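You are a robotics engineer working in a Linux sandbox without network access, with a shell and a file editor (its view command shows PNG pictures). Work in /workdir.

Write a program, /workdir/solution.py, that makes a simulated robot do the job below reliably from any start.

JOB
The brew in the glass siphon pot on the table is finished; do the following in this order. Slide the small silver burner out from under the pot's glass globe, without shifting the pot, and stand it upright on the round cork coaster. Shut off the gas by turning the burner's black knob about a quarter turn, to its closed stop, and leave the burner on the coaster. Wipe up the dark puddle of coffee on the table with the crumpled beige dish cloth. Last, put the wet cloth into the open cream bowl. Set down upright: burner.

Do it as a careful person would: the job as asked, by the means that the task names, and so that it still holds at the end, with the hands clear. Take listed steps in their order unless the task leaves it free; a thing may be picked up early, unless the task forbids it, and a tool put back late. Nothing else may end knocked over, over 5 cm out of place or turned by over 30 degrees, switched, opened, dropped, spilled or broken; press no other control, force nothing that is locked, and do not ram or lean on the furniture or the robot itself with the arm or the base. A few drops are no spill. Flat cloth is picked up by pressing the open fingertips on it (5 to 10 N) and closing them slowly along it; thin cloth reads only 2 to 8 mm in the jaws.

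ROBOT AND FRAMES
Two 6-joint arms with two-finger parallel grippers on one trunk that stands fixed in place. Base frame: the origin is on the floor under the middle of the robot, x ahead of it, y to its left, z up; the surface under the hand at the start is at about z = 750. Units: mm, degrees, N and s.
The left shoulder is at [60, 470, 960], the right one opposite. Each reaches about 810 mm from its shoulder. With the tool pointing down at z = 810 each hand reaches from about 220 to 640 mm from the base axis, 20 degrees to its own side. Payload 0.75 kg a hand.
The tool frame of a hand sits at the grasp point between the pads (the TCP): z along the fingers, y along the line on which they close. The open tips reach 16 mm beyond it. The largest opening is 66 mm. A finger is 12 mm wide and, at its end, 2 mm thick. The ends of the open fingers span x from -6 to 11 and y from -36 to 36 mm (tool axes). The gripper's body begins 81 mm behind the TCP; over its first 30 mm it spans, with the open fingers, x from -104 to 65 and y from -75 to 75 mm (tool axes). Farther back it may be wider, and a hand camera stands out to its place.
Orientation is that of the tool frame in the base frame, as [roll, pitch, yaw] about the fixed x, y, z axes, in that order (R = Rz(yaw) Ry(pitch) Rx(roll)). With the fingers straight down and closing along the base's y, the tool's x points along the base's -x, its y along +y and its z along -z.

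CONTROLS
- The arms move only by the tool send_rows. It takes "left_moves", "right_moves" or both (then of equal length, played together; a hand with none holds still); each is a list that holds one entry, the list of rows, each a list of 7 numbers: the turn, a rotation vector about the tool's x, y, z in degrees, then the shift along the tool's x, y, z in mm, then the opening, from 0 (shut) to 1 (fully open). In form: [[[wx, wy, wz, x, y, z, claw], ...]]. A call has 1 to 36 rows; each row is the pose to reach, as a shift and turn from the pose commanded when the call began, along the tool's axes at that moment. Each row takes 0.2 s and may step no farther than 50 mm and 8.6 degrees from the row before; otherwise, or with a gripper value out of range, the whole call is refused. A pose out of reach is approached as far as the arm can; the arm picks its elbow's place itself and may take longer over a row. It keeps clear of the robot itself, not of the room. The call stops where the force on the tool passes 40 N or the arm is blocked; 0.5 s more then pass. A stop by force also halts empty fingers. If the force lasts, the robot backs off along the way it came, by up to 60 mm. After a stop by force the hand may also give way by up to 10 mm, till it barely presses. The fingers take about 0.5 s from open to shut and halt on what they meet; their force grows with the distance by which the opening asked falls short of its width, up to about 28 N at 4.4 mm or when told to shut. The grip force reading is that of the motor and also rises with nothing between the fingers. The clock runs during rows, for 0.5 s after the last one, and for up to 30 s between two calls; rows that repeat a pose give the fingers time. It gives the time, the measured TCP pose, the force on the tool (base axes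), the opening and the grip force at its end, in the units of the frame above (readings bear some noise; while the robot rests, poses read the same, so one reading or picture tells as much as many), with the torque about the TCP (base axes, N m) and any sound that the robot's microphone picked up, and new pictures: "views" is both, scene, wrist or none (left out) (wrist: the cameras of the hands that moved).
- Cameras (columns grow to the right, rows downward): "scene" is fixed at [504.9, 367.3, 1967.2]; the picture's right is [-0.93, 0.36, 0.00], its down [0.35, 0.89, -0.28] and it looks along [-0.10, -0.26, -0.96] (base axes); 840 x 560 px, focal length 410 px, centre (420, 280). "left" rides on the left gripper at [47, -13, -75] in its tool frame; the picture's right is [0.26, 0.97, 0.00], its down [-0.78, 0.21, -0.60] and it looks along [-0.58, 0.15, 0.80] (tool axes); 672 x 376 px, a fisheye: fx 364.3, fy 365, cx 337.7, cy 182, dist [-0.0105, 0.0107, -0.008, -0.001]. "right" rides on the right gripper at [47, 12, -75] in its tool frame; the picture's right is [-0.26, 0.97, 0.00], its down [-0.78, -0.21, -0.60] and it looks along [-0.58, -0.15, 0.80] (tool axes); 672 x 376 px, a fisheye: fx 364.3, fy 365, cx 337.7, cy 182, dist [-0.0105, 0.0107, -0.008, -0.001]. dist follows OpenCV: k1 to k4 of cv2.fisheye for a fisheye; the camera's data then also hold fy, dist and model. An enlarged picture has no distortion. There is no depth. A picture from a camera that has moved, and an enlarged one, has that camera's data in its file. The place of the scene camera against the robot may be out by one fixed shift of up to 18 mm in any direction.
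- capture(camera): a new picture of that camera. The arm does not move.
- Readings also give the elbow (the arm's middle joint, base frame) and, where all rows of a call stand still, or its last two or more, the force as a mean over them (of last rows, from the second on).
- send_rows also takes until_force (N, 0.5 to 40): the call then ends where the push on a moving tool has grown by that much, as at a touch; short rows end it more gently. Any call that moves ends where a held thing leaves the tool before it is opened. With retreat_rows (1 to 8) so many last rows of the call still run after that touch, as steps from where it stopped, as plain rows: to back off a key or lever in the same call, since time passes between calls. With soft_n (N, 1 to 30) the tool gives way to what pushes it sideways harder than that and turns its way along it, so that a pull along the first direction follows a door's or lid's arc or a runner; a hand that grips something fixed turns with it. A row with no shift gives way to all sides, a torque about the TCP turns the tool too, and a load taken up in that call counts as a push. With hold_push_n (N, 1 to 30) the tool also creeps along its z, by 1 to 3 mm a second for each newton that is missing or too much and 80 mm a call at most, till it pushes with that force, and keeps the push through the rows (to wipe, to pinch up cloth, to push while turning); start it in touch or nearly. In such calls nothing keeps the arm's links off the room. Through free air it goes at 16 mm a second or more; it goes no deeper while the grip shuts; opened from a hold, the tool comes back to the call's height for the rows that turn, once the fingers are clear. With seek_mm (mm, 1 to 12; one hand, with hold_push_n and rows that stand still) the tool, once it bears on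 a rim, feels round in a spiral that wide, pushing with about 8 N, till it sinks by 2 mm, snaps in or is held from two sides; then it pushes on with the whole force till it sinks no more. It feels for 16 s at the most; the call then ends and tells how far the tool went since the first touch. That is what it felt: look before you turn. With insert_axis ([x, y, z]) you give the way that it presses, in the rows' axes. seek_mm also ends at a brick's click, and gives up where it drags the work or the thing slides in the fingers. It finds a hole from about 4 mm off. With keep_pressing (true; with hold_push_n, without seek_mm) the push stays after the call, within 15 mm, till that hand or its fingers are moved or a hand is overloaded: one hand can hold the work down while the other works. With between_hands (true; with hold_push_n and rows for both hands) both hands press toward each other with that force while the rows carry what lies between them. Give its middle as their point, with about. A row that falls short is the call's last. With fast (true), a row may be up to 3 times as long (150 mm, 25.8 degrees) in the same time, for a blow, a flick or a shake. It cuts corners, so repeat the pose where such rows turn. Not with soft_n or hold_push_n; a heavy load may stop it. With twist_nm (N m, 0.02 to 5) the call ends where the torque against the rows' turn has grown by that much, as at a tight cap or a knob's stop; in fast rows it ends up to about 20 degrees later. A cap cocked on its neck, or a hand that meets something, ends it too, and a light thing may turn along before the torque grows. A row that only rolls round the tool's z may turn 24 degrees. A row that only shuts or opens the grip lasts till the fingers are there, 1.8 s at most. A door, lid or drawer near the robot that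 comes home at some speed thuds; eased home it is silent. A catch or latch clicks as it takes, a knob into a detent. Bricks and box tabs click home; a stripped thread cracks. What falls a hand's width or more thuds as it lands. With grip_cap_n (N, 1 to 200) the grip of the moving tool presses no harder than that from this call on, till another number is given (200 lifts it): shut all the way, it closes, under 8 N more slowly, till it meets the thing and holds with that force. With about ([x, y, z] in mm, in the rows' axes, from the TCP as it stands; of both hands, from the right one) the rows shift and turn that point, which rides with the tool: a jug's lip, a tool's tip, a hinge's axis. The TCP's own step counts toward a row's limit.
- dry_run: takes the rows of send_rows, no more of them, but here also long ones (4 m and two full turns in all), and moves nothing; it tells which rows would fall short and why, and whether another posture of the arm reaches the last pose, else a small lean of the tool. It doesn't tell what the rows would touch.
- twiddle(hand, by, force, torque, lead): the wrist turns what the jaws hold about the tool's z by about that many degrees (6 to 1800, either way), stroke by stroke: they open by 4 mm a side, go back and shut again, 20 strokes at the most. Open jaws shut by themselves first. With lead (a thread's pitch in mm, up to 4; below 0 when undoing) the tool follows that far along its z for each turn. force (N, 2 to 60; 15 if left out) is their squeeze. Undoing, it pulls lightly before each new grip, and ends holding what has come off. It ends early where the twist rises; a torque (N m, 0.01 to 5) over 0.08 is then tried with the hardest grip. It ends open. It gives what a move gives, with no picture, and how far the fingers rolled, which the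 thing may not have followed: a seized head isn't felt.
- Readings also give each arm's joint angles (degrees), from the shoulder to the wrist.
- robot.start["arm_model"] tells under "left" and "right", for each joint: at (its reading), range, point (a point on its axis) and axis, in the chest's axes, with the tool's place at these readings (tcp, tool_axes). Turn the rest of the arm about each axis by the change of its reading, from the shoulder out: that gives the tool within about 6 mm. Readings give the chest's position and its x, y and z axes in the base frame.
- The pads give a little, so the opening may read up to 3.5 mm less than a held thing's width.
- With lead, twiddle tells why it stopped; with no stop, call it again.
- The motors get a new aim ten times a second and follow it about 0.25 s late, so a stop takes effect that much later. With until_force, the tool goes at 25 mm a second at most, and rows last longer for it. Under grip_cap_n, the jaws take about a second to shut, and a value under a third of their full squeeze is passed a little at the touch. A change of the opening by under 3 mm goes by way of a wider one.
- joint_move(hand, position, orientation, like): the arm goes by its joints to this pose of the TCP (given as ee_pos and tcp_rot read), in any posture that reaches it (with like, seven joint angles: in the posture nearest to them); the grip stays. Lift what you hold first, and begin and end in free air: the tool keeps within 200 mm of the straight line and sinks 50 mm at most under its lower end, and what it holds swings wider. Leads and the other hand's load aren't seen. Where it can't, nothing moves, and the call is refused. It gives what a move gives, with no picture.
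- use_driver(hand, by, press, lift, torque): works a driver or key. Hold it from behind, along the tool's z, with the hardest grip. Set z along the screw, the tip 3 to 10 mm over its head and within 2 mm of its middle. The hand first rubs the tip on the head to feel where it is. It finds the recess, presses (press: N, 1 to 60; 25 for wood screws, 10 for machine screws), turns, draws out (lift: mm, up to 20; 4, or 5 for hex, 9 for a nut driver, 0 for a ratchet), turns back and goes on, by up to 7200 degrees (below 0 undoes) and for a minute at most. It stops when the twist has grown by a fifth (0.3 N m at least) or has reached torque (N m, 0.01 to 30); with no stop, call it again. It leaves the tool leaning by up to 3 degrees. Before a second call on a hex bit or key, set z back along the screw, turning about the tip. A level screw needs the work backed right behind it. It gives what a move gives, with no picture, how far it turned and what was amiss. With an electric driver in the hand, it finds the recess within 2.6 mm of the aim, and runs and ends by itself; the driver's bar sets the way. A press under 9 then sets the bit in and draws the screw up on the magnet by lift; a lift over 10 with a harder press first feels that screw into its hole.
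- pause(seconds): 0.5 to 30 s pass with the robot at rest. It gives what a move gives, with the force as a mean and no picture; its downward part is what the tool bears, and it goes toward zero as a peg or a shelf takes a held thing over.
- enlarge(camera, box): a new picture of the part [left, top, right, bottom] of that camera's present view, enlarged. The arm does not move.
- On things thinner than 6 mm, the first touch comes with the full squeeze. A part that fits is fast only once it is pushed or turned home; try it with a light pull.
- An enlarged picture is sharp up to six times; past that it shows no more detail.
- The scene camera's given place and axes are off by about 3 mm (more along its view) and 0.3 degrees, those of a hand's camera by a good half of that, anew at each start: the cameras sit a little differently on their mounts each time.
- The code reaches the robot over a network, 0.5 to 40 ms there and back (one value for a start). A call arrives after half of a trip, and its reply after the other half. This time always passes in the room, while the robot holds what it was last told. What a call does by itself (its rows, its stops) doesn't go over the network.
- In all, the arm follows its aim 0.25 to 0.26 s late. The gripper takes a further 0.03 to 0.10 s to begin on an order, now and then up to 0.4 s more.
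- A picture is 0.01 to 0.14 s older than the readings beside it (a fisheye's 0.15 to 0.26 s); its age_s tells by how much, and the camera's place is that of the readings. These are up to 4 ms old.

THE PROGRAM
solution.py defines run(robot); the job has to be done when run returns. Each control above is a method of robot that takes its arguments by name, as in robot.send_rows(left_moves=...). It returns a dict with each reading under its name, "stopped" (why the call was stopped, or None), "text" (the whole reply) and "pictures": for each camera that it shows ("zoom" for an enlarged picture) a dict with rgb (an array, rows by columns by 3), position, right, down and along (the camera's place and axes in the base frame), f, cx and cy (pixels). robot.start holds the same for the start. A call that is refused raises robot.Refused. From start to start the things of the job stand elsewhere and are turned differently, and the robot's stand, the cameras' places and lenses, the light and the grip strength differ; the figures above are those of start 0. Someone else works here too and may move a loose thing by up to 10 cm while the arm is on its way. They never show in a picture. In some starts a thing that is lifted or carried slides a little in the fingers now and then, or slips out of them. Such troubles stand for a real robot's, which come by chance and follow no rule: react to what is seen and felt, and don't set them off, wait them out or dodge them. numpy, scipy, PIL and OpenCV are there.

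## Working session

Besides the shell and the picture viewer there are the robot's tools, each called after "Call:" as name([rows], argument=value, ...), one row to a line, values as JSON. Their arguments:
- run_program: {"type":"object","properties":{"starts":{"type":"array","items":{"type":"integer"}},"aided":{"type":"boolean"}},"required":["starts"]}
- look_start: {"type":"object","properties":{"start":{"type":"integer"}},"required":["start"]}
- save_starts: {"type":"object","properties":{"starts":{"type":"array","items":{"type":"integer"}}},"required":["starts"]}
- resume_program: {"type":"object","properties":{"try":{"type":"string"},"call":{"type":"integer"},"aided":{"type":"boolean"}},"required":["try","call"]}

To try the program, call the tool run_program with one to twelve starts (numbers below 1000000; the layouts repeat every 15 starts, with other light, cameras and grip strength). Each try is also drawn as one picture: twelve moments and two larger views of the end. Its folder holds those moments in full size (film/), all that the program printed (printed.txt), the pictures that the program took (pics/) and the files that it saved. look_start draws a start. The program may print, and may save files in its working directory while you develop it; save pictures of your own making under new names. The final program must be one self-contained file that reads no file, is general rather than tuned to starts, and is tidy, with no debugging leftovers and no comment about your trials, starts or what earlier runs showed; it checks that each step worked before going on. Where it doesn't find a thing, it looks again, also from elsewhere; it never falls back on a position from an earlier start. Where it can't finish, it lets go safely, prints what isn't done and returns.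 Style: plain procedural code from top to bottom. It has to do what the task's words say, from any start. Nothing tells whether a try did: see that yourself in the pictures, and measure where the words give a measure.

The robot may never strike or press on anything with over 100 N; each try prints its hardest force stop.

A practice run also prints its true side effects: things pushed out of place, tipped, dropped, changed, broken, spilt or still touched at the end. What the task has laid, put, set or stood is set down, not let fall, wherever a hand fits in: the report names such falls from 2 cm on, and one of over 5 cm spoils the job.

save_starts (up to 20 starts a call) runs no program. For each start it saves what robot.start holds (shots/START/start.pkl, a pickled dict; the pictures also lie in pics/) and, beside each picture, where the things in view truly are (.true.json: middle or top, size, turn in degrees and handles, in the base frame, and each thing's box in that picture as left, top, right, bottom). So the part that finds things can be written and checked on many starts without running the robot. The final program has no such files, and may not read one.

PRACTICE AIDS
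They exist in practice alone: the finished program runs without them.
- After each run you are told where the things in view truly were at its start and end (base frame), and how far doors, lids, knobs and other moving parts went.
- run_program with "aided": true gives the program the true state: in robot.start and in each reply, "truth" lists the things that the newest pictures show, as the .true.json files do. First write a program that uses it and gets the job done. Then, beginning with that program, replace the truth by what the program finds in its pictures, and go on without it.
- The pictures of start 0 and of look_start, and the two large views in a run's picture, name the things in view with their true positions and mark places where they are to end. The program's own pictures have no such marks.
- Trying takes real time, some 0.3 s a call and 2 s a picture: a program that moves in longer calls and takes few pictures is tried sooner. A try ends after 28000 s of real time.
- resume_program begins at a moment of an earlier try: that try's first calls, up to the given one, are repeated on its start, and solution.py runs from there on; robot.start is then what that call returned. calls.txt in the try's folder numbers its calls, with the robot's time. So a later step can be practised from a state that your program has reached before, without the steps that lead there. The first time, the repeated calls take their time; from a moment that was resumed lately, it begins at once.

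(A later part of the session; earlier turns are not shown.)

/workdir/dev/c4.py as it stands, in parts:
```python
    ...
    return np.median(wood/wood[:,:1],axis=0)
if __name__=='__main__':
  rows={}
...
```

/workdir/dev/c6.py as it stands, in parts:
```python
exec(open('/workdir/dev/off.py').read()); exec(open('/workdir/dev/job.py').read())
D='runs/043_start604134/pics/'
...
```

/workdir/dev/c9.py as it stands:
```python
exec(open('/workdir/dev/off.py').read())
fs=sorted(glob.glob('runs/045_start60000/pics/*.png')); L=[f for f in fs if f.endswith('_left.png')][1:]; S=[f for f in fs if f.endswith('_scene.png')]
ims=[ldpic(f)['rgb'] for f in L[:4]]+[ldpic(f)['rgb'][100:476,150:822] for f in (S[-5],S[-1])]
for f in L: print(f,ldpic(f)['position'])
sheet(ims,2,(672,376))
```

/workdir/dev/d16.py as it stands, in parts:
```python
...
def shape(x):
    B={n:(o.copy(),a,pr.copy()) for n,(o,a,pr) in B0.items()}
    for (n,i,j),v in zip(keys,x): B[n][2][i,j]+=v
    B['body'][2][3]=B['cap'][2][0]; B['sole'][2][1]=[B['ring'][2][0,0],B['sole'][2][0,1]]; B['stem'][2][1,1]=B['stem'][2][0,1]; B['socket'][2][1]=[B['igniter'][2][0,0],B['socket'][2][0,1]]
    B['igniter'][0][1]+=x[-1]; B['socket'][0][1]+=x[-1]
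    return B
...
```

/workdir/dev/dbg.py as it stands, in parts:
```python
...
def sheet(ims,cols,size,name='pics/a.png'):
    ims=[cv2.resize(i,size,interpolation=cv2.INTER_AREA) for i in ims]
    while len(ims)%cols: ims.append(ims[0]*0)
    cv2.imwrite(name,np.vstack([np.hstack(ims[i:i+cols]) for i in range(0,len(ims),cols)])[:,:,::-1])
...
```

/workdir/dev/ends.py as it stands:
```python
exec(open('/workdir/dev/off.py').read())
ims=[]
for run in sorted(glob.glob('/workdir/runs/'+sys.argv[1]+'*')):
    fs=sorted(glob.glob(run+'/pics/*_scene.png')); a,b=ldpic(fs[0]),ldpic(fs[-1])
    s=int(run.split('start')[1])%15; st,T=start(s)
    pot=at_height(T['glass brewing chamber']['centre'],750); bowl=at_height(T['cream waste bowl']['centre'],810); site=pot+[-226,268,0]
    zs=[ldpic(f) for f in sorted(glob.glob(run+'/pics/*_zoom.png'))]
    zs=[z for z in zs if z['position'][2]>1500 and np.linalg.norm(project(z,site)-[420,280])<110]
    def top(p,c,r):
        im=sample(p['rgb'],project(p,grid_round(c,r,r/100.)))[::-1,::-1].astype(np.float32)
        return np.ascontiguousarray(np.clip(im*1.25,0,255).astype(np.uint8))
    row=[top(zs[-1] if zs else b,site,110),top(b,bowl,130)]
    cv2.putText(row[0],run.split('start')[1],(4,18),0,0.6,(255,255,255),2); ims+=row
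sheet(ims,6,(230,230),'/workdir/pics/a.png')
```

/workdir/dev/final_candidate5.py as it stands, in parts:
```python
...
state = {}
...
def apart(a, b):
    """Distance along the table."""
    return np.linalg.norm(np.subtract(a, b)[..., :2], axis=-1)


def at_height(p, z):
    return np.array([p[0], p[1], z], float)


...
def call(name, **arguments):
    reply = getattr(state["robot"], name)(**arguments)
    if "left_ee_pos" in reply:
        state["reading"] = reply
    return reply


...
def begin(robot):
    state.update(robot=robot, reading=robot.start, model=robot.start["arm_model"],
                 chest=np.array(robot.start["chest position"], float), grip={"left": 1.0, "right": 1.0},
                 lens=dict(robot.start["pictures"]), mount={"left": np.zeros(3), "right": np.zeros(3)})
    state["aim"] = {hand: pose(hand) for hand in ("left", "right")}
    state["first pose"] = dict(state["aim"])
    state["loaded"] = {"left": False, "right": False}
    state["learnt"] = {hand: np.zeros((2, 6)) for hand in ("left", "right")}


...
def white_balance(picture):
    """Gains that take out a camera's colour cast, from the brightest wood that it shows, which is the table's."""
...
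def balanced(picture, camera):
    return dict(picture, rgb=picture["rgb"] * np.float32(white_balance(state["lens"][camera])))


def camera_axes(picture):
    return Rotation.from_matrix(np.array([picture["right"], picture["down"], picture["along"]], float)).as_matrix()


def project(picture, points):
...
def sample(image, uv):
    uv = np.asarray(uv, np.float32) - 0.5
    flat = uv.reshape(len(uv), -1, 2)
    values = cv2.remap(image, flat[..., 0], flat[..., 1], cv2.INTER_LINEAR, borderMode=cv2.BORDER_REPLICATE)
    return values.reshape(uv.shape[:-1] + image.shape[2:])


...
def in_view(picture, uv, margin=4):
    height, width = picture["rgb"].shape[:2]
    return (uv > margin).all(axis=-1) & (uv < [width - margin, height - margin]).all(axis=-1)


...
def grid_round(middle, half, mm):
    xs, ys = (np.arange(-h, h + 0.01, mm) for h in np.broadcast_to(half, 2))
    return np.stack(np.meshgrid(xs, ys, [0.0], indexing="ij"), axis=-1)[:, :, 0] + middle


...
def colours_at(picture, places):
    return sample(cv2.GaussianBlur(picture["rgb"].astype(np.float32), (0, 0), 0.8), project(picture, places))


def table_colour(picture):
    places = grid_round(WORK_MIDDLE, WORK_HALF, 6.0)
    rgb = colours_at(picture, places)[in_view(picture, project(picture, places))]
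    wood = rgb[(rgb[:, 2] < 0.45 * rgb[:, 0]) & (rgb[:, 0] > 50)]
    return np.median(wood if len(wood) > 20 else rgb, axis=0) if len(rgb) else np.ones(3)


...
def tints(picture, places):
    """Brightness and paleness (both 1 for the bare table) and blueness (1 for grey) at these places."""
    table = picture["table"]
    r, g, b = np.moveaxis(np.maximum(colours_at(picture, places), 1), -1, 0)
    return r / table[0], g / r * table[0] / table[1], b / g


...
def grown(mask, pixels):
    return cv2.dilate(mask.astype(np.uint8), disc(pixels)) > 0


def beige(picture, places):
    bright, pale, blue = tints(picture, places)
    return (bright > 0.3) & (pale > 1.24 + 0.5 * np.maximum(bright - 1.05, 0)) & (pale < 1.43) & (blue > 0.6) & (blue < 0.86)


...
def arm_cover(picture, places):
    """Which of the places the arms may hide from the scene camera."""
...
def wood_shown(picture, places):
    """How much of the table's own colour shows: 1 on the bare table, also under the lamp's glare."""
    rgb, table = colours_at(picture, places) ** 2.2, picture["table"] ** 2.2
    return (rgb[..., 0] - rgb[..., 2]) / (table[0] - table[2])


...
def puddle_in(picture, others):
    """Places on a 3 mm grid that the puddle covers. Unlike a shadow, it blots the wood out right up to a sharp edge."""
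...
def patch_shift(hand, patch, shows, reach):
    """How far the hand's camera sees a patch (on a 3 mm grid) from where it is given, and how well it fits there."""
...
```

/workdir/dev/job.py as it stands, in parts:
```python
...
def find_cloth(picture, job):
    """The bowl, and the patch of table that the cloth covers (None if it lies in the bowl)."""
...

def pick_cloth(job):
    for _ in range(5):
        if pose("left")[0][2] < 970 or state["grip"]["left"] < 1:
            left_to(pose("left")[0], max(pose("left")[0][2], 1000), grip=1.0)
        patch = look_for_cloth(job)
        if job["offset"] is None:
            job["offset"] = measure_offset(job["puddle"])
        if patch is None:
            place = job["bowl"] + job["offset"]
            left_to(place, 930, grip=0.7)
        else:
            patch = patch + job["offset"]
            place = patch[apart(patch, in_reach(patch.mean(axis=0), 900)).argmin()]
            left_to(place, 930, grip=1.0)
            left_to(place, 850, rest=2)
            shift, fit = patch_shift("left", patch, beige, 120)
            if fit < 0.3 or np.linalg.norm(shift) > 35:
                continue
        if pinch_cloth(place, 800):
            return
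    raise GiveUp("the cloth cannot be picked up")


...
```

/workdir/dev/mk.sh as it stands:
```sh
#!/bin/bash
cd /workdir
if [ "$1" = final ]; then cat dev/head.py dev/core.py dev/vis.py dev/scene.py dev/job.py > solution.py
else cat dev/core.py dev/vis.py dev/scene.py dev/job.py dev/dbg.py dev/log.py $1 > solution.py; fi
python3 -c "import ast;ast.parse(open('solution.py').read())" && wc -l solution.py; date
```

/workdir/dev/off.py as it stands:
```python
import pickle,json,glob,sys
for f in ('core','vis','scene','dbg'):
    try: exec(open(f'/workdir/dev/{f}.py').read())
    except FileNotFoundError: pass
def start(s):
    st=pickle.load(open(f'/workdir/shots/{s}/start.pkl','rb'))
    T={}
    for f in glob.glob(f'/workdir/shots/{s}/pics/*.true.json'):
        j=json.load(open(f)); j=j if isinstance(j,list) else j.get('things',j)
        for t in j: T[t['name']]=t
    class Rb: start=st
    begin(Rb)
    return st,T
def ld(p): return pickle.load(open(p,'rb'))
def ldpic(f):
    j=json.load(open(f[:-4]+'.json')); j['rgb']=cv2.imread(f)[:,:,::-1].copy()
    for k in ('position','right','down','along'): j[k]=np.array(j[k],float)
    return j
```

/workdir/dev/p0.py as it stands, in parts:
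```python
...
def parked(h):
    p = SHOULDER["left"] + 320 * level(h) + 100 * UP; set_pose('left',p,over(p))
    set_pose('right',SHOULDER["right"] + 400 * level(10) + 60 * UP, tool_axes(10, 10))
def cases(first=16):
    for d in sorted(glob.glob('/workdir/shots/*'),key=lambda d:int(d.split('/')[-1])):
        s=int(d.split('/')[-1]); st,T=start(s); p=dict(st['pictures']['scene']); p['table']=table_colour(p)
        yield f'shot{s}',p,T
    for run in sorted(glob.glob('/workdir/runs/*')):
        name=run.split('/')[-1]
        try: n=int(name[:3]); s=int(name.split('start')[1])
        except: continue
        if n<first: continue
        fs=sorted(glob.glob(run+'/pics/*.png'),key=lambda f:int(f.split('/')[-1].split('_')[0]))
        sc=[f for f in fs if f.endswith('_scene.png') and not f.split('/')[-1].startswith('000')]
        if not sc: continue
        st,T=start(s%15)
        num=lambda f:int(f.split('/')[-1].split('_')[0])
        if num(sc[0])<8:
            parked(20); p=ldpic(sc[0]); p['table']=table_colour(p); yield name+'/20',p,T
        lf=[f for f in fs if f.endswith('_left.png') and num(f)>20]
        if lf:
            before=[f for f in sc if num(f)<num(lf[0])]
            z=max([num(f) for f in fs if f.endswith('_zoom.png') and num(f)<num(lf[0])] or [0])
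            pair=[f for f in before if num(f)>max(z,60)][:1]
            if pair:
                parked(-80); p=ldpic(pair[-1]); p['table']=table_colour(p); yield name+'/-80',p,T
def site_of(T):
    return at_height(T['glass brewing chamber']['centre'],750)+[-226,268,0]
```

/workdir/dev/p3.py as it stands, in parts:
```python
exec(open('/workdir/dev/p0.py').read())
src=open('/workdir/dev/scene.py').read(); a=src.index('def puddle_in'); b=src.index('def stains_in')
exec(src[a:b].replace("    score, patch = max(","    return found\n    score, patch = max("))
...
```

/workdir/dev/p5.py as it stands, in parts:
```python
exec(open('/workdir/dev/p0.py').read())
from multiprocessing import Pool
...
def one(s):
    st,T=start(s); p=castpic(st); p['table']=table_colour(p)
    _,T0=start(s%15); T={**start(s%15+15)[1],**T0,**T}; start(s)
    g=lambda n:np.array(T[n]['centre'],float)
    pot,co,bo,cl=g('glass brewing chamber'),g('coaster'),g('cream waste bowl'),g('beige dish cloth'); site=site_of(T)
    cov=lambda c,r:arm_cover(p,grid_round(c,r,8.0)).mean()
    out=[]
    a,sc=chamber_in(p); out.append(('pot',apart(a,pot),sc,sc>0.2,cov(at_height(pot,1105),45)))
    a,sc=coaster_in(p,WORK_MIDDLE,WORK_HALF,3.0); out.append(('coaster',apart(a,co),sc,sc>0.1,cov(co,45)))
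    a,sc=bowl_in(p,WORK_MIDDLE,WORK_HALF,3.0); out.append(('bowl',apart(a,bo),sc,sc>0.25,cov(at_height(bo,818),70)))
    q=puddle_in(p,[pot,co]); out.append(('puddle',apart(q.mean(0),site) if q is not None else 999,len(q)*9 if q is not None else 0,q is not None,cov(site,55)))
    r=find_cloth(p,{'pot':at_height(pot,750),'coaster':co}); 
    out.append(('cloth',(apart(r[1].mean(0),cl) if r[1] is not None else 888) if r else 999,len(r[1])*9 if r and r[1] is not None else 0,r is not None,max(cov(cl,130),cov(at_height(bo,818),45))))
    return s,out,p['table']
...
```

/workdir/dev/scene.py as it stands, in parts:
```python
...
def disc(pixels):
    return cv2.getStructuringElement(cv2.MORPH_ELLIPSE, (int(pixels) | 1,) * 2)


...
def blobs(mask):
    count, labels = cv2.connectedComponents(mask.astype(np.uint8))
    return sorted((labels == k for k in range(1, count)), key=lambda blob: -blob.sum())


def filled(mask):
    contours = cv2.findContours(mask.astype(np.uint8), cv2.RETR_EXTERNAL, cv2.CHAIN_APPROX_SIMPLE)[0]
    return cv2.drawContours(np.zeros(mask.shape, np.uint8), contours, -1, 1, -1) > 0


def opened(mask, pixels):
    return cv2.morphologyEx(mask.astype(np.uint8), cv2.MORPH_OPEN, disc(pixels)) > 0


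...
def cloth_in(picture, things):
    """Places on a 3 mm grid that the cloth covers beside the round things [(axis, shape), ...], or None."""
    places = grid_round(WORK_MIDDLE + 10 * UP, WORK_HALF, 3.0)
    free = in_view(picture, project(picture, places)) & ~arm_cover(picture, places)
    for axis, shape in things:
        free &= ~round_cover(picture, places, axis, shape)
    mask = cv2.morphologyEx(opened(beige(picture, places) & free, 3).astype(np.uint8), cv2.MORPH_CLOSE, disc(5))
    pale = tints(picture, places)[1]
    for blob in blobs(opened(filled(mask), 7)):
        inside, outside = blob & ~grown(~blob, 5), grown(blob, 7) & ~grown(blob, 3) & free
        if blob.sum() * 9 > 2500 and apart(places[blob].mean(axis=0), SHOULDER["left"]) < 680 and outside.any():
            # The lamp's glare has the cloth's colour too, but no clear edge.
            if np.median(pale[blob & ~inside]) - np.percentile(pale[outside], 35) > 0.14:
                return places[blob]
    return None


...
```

View /workdir/pics/a.png

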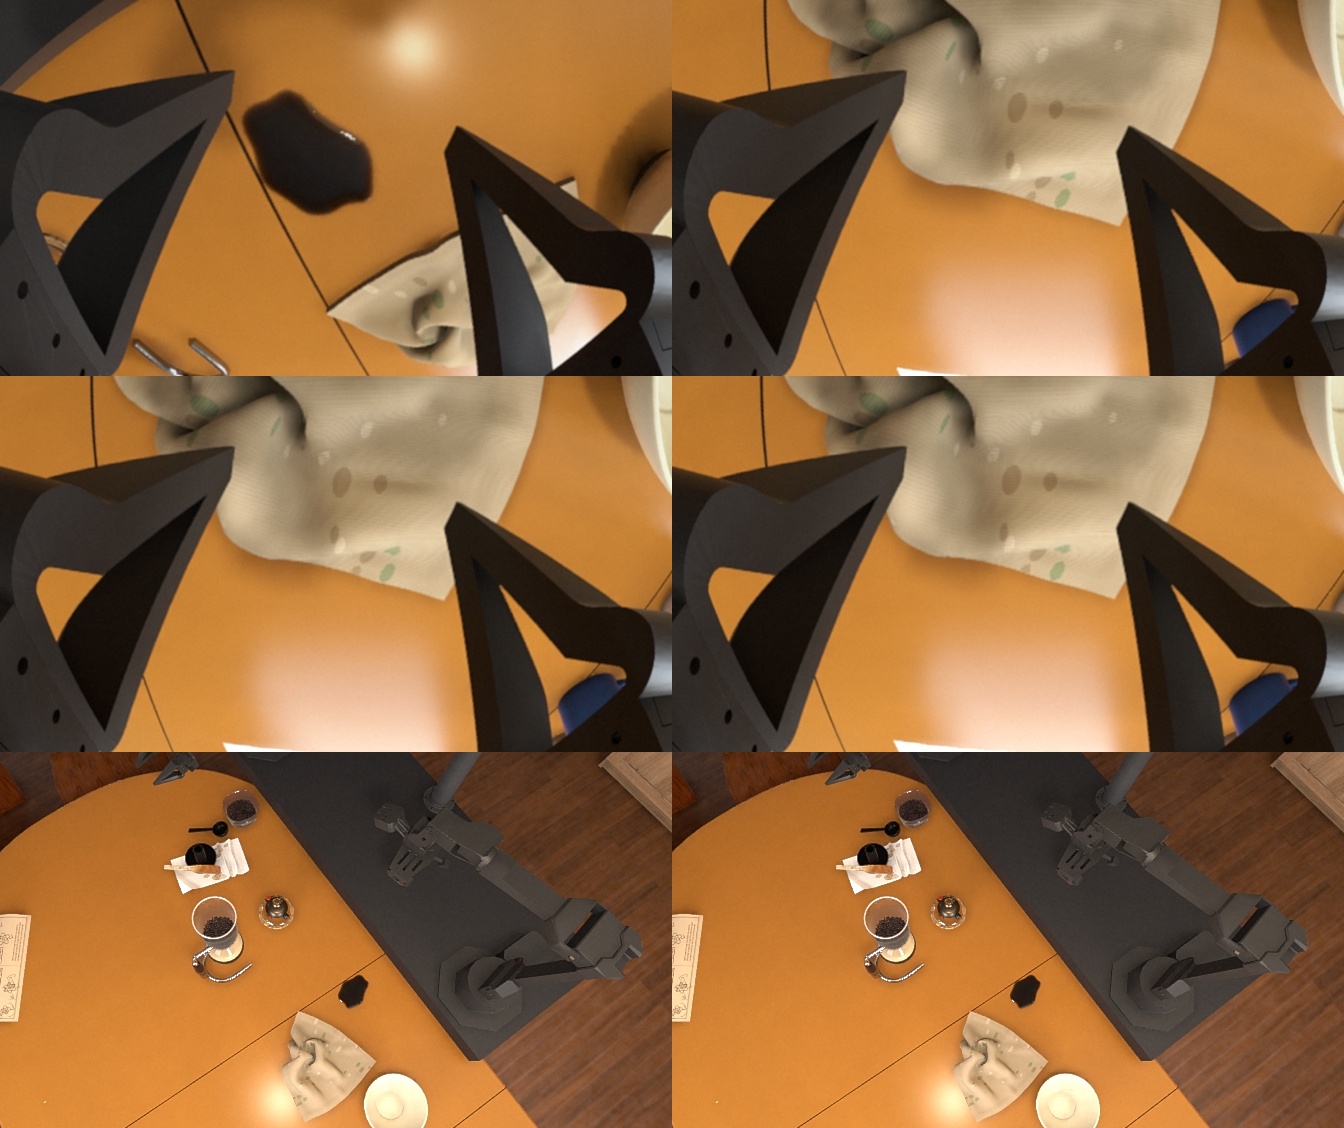

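```bash
cd /workdir; cat > dev/c10.py <<'EOF'
exec(open('/workdir/dev/p0.py').read())
import re
def setup(run):
    s=int(run.split('start')[1]); st,T=start(s%15)
    state['lens']={c:ldpic(f'{run}/pics/000_{c}.png') for c in ('scene','left','right')}
    return T
def bal(f,cam,on=True):
    p=ldpic(f); p=balanced(p,cam) if on else p; p['table']=table_colour(p); return p
def hand_at(p):
    A=np.array([[0.26,0.97,0],[-0.78,0.21,-0.6],[-0.58,0.15,0.8]]); A=Rotation.from_matrix(A).as_matrix()
    R=camera_axes(p).T@A; pos=p['position']-R@[47,-13,-75]
    r=dict(state['reading']); r['left_ee_pos']=pos; r['left_tcp_rot']=Rotation.from_matrix(R).as_euler('xyz',degrees=True); r['left_opening']=65.9; state['reading']=r
def replay(run,on=True):
    global capture
    T=setup(run); fs=sorted(glob.glob(run+'/pics/*.png')); L=[f for f in fs if f.endswith('_left.png')][1:]
    if len(L)<2: return None
    S=[f for f in fs if f.endswith('_scene.png') and f<L[0]][-1]
    parked(-80); p=bal(S,'scene',on); pot=at_height(T['glass brewing chamber']['centre'],750); co=np.array(T['coaster']['centre'],float)
    pud=puddle_in(p,[pot,co]); r=find_cloth(p,{'pot':pot,'coaster':co})
    if pud is None or r is None or r[1] is None: return None
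    l0=bal(L[0],'left',on); hand_at(l0); capture=lambda h:l0; off,f0=patch_shift('left',pud,dark,60)
    l1=bal(L[1],'left',on); hand_at(l1); capture=lambda h:l1; sh,f1=patch_shift('left',r[1]+off,beige,120)
    return dict(off=off,f0=f0,sh=sh,f1=f1,patch=r[1],l1=l1,l0=l0,p=p,pud=pud,n=len(L))
def view(d):
    l1,patch=d['l1'],d['patch']+d['off']; pl=grid_round(patch.mean(0),300,3.0)
    uv=project(l1,pl); im=np.clip(sample(l1['rgb'],uv),0,255).astype(np.uint8); im[~in_view(l1,uv)]=0
    m=im.copy(); m[beige(l1,pl)&in_view(l1,uv)]=(0,160,0)
    c=np.round((patch-pl[0,0])[:,:2]/3).astype(int); k=np.zeros(im.shape[:2],bool); k[c[:,0],c[:,1]]=1; e=k&grown(~k,3)
    m[e]=im[e]=(255,0,255); return [np.ascontiguousarray(x[::-1,::-1]) for x in (im,m)]
if __name__=='__main__':
    ims=[]
    for on in (True,False):
        d=replay('runs/045_start60000',on); print(on,{k:np.round(d[k],2) for k in ('off','f0','sh','f1')},len(d['patch'])*9,d['l1']['table'],white_balance(state['lens']['left']).tolist()); ims+=view(d)
    sheet(ims,4,(340,340))
    for run in sorted(glob.glob('runs/04[2-5]_*')):
        d=replay(run)
        if d: print(run[5:],'off',d['off'][:2].round(),'%.2f'%d['f0'],'shift',d['sh'][:2].round(),'%.2f'%d['f1'],len(d['patch'])*9,d['n'])
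EOF
python3 dev/c10.py
```

```text
True {'off': array([ 6., -3.,  0.]), 'f0': np.float64(0.96), 'sh': array([-61.5,   3. ,   0. ]), 'f1': np.float64(0.79)} 44091 [201.5 128.1  50.8] [1.0, 0.9621899096871436, 0.9008419429689148]
False {'off': array([ 6., -3.,  0.]), 'f0': np.float64(0.96), 'sh': array([-63.,   3.,   0.]), 'f1': np.float64(0.79)} 44091 [201.4 132.8  56.2] [1.0, 0.9621899096871436, 0.9008419429689148]
042_start48053 off [-4. -6.] 1.00 shift [-3.  0.] 0.92 37602 2
042_start49059 off [-21.   3.] 0.94 shift [ -3. -15.] 0.88 37467 2
042_start50065 off [2. 9.] 0.94 shift [-2. -3.] 0.92 37647 2
042_start51071 off [-3. 21.] 0.98 shift [  0. -13.] 0.85 37242 2
042_start52077 off [-15.   9.] 0.99 shift [ 0. -6.] 0.90 36378 2
042_start53083 off [ 0. -3.] 0.97 shift [ 9. 12.] 0.84 36144 2
042_start54089 off [-4. 14.] 0.99 shift [ 0. -3.] 0.91 37215 2
042_start55095 off [ -3. -12.] 0.97 shift [-3.  3.] 0.85 38124 2
042_start56101 off [-6. -9.] 1.00 shift [-2.  4.] 0.90 36936 2
042_start57107 off [-10.   3.] 0.98 shift [3. 3.] 0.90 37296 2
042_start58113 off [  4. -18.] 1.00 shift [-2.  4.] 0.90 37323 2
042_start59119 off [-9. -4.] 1.00 shift [ 6. -5.] 0.92 37800 2
043_start148138 off [ -4. -15.] 0.97 shift [2. 8.] 0.81 36351 2
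043_start160130 off [-2. 10.] 0.93 shift [-3. -9.] 0.89 36900 2
043_start259139 off [-4. 15.] 0.98 shift [-6. -9.] 0.93 37665 2
043_start271131 off [-6.  0.] 0.99 shift [-6. -9.] 0.89 37413 2
043_start370140 off [ 3. -3.] 0.98 shift [0. 3.] 0.92 37458 2
043_start382132 off [ 6. 27.] 0.98 shift [-3.  0.] 0.91 37467 2
043_start481141 off [  2. -12.] 1.00 shift [6. 0.] 0.92 37458 2
043_start493133 off [-3.  0.] 1.00 shift [0. 3.] 0.92 36828 2
043_start715135 off [  0. -12.] 0.99 shift [0. 3.] 0.90 37584 2
043_start826136 off [-8. 12.] 0.98 shift [  0. -15.] 0.89 37143 2
043_start937137 off [-3.  2.] 0.89 shift [ -6. -12.] 0.88 38016 2
044_start5029 off [-14.  -2.] 0.98 shift [ 0. -8.] 0.87 37728 2
044_start604134 off [-14.  12.] 0.91 shift [ -3. -12.] 0.86 37197 2
045_start60000 off [ 6. -3.] 0.96 shift [-62.   3.] 0.79 44091 6
045_start61516 off [ 8. -3.] 1.00 shift [2. 3.] 0.93 37665 2
045_start63032 off [ 0. -9.] 0.98 shift [4. 6.] 0.87 36792 2
045_start64548 off [  5. -14.] 0.99 shift [0. 3.] 0.92 37170 2
045_start66064 off [-15.  -3.] 0.99 shift [ -2. -10.] 0.90 37215 2
045_start67580 off [  4. -15.] 0.92 shift [-8. -6.] 0.91 37701 2
045_start69096 off [-15.   6.] 0.96 shift [-3. -9.] 0.91 37143 2
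045_start70612 off [-7. -2.] 0.96 shift [-4. -3.] 0.92 37350 2
045_start72128 off [16. -6.] 1.00 shift [3. 3.] 0.91 37296 2
045_start73644 off [-4.  8.] 0.89 shift [ -4. -16.] 0.89 37404 2
045_start75160 off [-2. -9.] 0.95 shift [ 0. -3.] 0.91 37980 2
045_start76676 off [-3.  9.] 0.91 shift [ -3. -12.] 0.89 37593 2
```

View /workdir/pics/a.png

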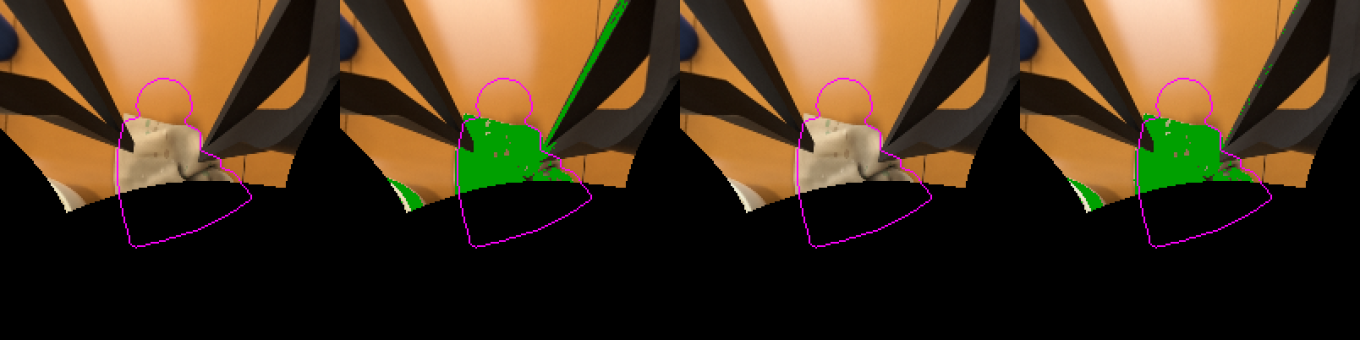

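```bash
cd /workdir; cat > dev/c11.py <<'EOF'
__name__='x'; exec(open('/workdir/dev/c10.py').read())
d=replay('runs/045_start60000'); p=d['p']; print('table',p['table'])
np.set_printoptions(precision=2,linewidth=220)
g=d['patch'][d['patch'][:,0].argmax()]; pl=np.array([g+[x,0,0] for x in range(12,-150,-9)])
print(colours_at(p,pl[:,None])[:,0].round().T); print(np.array(tints(p,pl[:,None]))[:,:,0]); print(wood_shown(p,pl[:,None])[:,0])
pl=grid_round(at_height(d['patch'].mean(0),760),200,1.5); b,pa,bl=tints(p,pl)
g3=lambda x,lo,hi:np.repeat(np.clip((x-lo)/(hi-lo)*255,0,255)[...,None],3,2).astype(np.uint8)
sheet([np.ascontiguousarray(i[::-1,::-1]) for i in (np.clip(colours_at(p,pl),0,255).astype(np.uint8),g3(beige(p,pl)*1.,0,1),g3(b,0.5,1.4),g3(pa,1,1.5),g3(bl,0.4,0.9))],5,(267,267))
rows=[]
for s in range(500,560):
    st,T=start(s); q=balanced(st['pictures']['scene'],'scene'); q['table']=table_colour(q)
    if 'beige dish cloth' not in T: continue
    pl=grid_round(np.array(T['beige dish cloth']['centre'],float),55,3.0)
    if arm_cover(q,pl).any(): continue
    b=tints(q,pl)[0]; rows.append([q['table'][0],*np.percentile(b,[50,90,99]),np.percentile(colours_at(q,pl)[...,0],99)])
print(np.percentile(rows,[0,50,100],axis=0))
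EOF
python3 dev/c11.py
```

```text
table [207.5 131.8  53.7]
[[255. 255. 254. 255. 254. 255. 255. 254. 255. 254. 247. 246. 244. 250. 198. 183. 166. 198.]
 [201. 213. 222. 237. 246. 255. 259. 260. 256. 247. 221. 215. 218. 223. 163. 149. 131. 166.]
 [130. 144. 157. 173. 184. 195. 201. 201. 198. 187. 170. 172. 175. 177. 116. 103.  87. 121.]]
[[1.23 1.23 1.22 1.23 1.23 1.23 1.23 1.23 1.23 1.23 1.19 1.18 1.18 1.21 0.95 0.88 0.8  0.95]
 [1.24 1.31 1.38 1.46 1.52 1.58 1.6  1.61 1.58 1.53 1.41 1.38 1.4  1.4  1.3  1.28 1.24 1.32]
 [0.65 0.68 0.71 0.73 0.75 0.76 0.78 0.77 0.77 0.76 0.77 0.8  0.8  0.79 0.71 0.69 0.66 0.73]]
[1.28 1.18 1.07 0.95 0.84 0.74 0.68 0.66 0.71 0.81 0.87 0.83 0.79 0.85 0.66 0.58 0.49 0.62]
[[153.13   0.96   1.11   1.16 179.64]
 [177.24   1.     1.16   1.21 215.83]
 [206.34   1.07   1.24   1.34 254.5 ]]
```

View /workdir/pics/a.png

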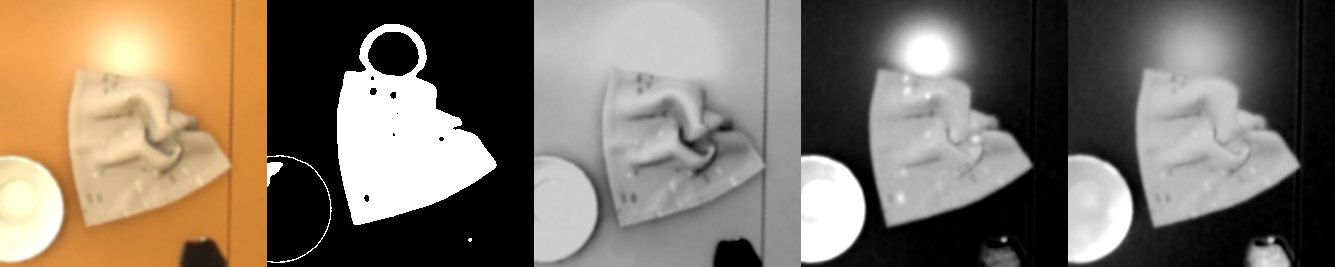

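```bash
cd /workdir; python3 - <<'EOF'
s=open('dev/scene.py').read()
a='''    mask = cv2.morphologyEx(opened(beige(picture, places) & free, 3).astype(np.uint8), cv2.MORPH_CLOSE, disc(5))
'''
b='''    mask = opened(beige(picture, places) & free & (colours_at(picture, places)[..., 0] < 251), 3)
    mask = cv2.morphologyEx(mask.astype(np.uint8), cv2.MORPH_CLOSE, disc(5))
'''
assert s.count(a)==1; open('dev/scene.py','w').write(s.replace(a,b))
j=open('dev/job.py').read()
a='''def pick_cloth(job):
    for _ in range(5):
'''
b='''def pick_cloth(job):
    """Pinch up the cloth. Where the hand's camera finds it elsewhere, the scene camera's second look decides."""
    doubted = None
    for _ in range(5):
'''
assert j.count(a)==1; j=j.replace(a,b)
a='''            if fit < 0.3 or np.linalg.norm(shift) > 35:
                continue
'''
b='''            if (fit < 0.3 or np.linalg.norm(shift) > 35) and (doubted is None or apart(doubted, place) > 15):
                doubted = place
                continue
'''
assert j.count(a)==1; j=j.replace(a,b)
open('dev/job.py','w').write(j)
EOF
python3 dev/c10.py | awk 'NR>2{print}' | cut -c1-90 | sort -k2 | awk '{print $1,$(NF-4),$(NF-3),$(NF-2),$(NF-1)}' | sort -n -k5 | sed -n '1,3p;35,40p'; python3 dev/c10.py | grep 60000
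for c in 1,1,1 0.76,1.0,1.2 1.1,0.94,0.88 1.2,1.2,1.2; do echo "#### CAST $c"; CAST=$c python3 dev/p5.py 500 560 | cut -c1-110 | grep -v '^ *\['; done; python3 dev/ends.py 04[45]
```

```text
042_start53083 9. 12.] 0.84 36144
043_start148138 [2. 8.] 0.81 36351
042_start52077 0. -6.] 0.90 36378
042_start59119 6. -5.] 0.92 37800
042_start55095 [-3. 3.] 0.85 37854
045_start75160 0. -3.] 0.91 37980
045_start60000 off [ 6. -3.] 0.96 shift [-3.  3.] 0.85 37746 6
#### CAST 1,1,1
== pot
  good 60 [[1.0, 4.39, 9.14, 16.03], [0.29, 0.31, 0.34, 0.44]]
== coaster
  good 60 [[2.83, 3.96, 7.71, 19.92], [0.23, 0.45, 0.68, 0.73]]
== bowl
  good 59 [[1.0, 2.83, 7.81, 21.93], [0.49, 0.64, 0.68, 0.74]]
== puddle
  miss 544 d 999 sc 0.00 cover 0.02 [205. 129.  54.]
  good 39 [[1.75, 3.53, 6.96, 15.44], [4014.0, 4426.2, 4563.0, 4770.0]]
== cloth
  good 48 [[4.5, 10.4, 16.47, 28.1], [36531.0, 36707.4, 37327.5, 37998.0]]
#### CAST 0.76,1.0,1.2
== pot
  good 60 [[1.0, 4.39, 9.22, 16.03], [0.29, 0.3, 0.34, 0.41]]
== coaster
  good 60 [[2.83, 3.96, 7.71, 19.92], [0.23, 0.45, 0.68, 0.74]]
== bowl
  good 59 [[1.0, 2.71, 7.81, 21.93], [0.49, 0.65, 0.7, 0.74]]
== puddle
  miss 544 d 999 sc 0.00 cover 0.02 [155.  98.  41.]
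  good 39 [[1.75, 3.54, 7.04, 15.54], [3546.0, 4363.2, 4572.0, 4770.0]]
== cloth
  good 48 [[2.32, 9.9, 16.5, 28.12], [36522.0, 36765.9, 37350.0, 41067.0]]
#### CAST 1.1,0.94,0.88
== pot
  good 60 [[1.0, 4.39, 9.22, 16.03], [0.29, 0.31, 0.34, 0.44]]
== coaster
  good 60 [[2.83, 3.96, 7.71, 19.92], [0.23, 0.45, 0.68, 0.74]]
== bowl
  good 59 [[1.0, 2.83, 7.81, 21.93], [0.51, 0.65, 0.72, 0.76]]
== puddle
  miss 544 d 999 sc 0.00 cover 0.02 [225. 144.  61.]
  good 39 [[1.75, 3.75, 7.01, 15.44], [4311.0, 4437.0, 4581.0, 4788.0]]
== cloth
  miss 542 d 999 sc 0.00 cover 0.00 [226. 146.  61.]
  good 47 [[7.36, 10.36, 16.75, 28.25], [27711.0, 36646.2, 37386.0, 38277.0]]
#### CAST 1.2,1.2,1.2
== pot
  good 60 [[1.0, 4.47, 9.14, 16.03], [0.3, 0.32, 0.35, 0.45]]
== coaster
  good 60 [[2.83, 3.96, 7.71, 19.92], [0.23, 0.44, 0.68, 0.74]]
== bowl
  good 59 [[1.0, 2.97, 7.81, 21.93], [0.28, 0.46, 0.58, 0.73]]
== puddle
  miss 544 d 999 sc 0.00 cover 0.02 [245. 160.  70.]
  good 39 [[1.84, 3.55, 6.98, 15.37], [4167.0, 4426.2, 4572.0, 4788.0]]
== cloth
  miss 530 d 999 sc 0.00 cover 0.00 [221. 142.  61.]
  miss 531 d 999 sc 0.00 cover 0.00 [225. 144.  61.]
  miss 533 d 999 sc 0.00 cover 0.02 [247. 161.  70.]
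  miss 539 d 999 sc 0.00 cover 0.00 [227. 146.  62.]
  miss 542 d 999 sc 0.00 cover 0.00 [246. 161.  69.]
  miss 545 d 999 sc 0.00 cover 0.01 [239. 155.  68.]
  miss 546 d 999 sc 0.00 cover 0.00 [229. 146.  60.]
  miss 551 d 999 sc 0.00 cover 0.00 [233. 150.  63.]
  miss 556 d 999 sc 0.00 cover 0.00 [236. 152.  65.]
  good 39 [[6.59, 9.84, 17.12, 29.07], [29097.0, 33094.8, 37296.0, 38358.0]]
```

View /workdir/pics/a.png

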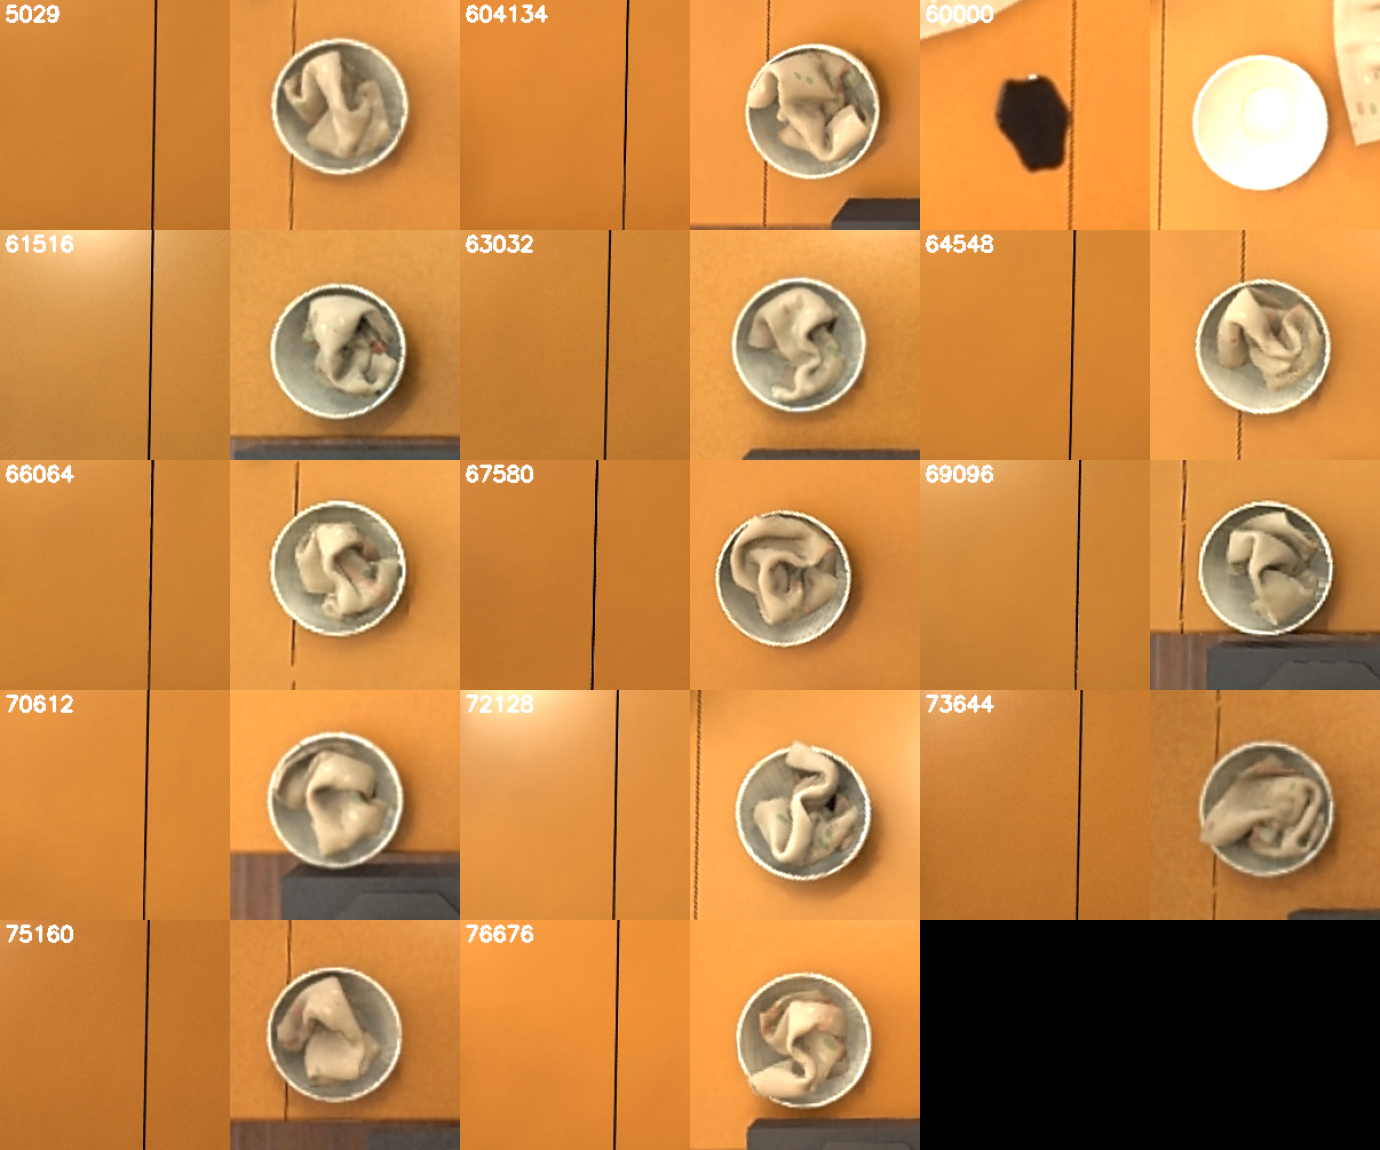

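```bash
cd /workdir; python3 - <<'EOF'
s=open('dev/scene.py').read()
a='''    mask = opened(beige(picture, places) & free & (colours_at(picture, places)[..., 0] < 251), 3)
    mask = cv2.morphologyEx(mask.astype(np.uint8), cv2.MORPH_CLOSE, disc(5))
    pale = tints(picture, places)[1]
    for blob in blobs(opened(filled(mask), 7)):
'''
b='''    mask = cv2.morphologyEx(opened(beige(picture, places) & free, 3).astype(np.uint8), cv2.MORPH_CLOSE, disc(5))
    pale = tints(picture, places)[1]
    for blob in blobs(opened(filled(mask) & ~opened(pale > 1.43, 9), 7)):
'''
assert s.count(a)==1; open('dev/scene.py','w').write(s.replace(a,b))
EOF
python3 dev/c10.py | awk 'NR>2{print $1,$(NF-4),$(NF-3),$(NF-2),$(NF-1)}' | sort -n -k5 | sed -n '1,2p;36,40p'; python3 dev/c10.py | grep 60000
for c in 1,1,1 0.76,1.0,1.2 1.1,0.94,0.88 1.2,1.2,1.2; do echo "#### CAST $c"; CAST=$c python3 dev/p5.py 500 560 | cut -c1-110 | sed -n '/== cloth/,/good/p'; done
```

```text
042_start53083 9. 12.] 0.84 36144
043_start148138 [2. 8.] 0.81 36351
043_start937137 -6. -12.] 0.88 38016
042_start55095 [-3. 3.] 0.85 38124
045_start60000 off [ 6. -3.] 0.96 shift [-3.  3.] 0.81 38007 6
#### CAST 1,1,1
== cloth
  good 48 [[5.49, 10.4, 16.47, 28.1], [36531.0, 36707.4, 37336.5, 38331.0]]
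#### CAST 0.76,1.0,1.2
== cloth
  good 48 [[5.47, 10.38, 16.5, 28.12], [36522.0, 36765.9, 37350.0, 38313.0]]
#### CAST 1.1,0.94,0.88
== cloth
  good 48 [[4.3, 9.41, 16.65, 28.25], [36450.0, 36889.2, 37552.5, 40563.0]]
#### CAST 1.2,1.2,1.2
== cloth
  miss 533 d 999 sc 0.00 cover 0.02 [247. 161.  70.]
  miss 542 d 999 sc 0.00 cover 0.00 [246. 161.  69.]
  good 46 [[6.16, 10.19, 16.98, 28.45], [24165.0, 36751.5, 37746.0, 40941.0]]
```

```bash
cd /workdir; dev/mk.sh final; cp solution.py dev/final_candidate6.py; diff dev/final_candidate5.py solution.py
```

```text
1613 solution.py
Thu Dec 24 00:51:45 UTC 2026
770c770
<     for blob in blobs(opened(filled(mask), 7)):
---
>     for blob in blobs(opened(filled(mask) & ~opened(pale > 1.43, 9), 7)):
1414a1415,1416
>     """Pinch up the cloth. Where the hand's camera finds it elsewhere, the scene camera's second look decides."""
>     doubted = None
1430c1432,1433
<             if fit < 0.3 or np.linalg.norm(shift) > 35:
---
>             if (fit < 0.3 or np.linalg.norm(shift) > 35) and (doubted is None or apart(doubted, place) > 15):
>                 doubted = place
```

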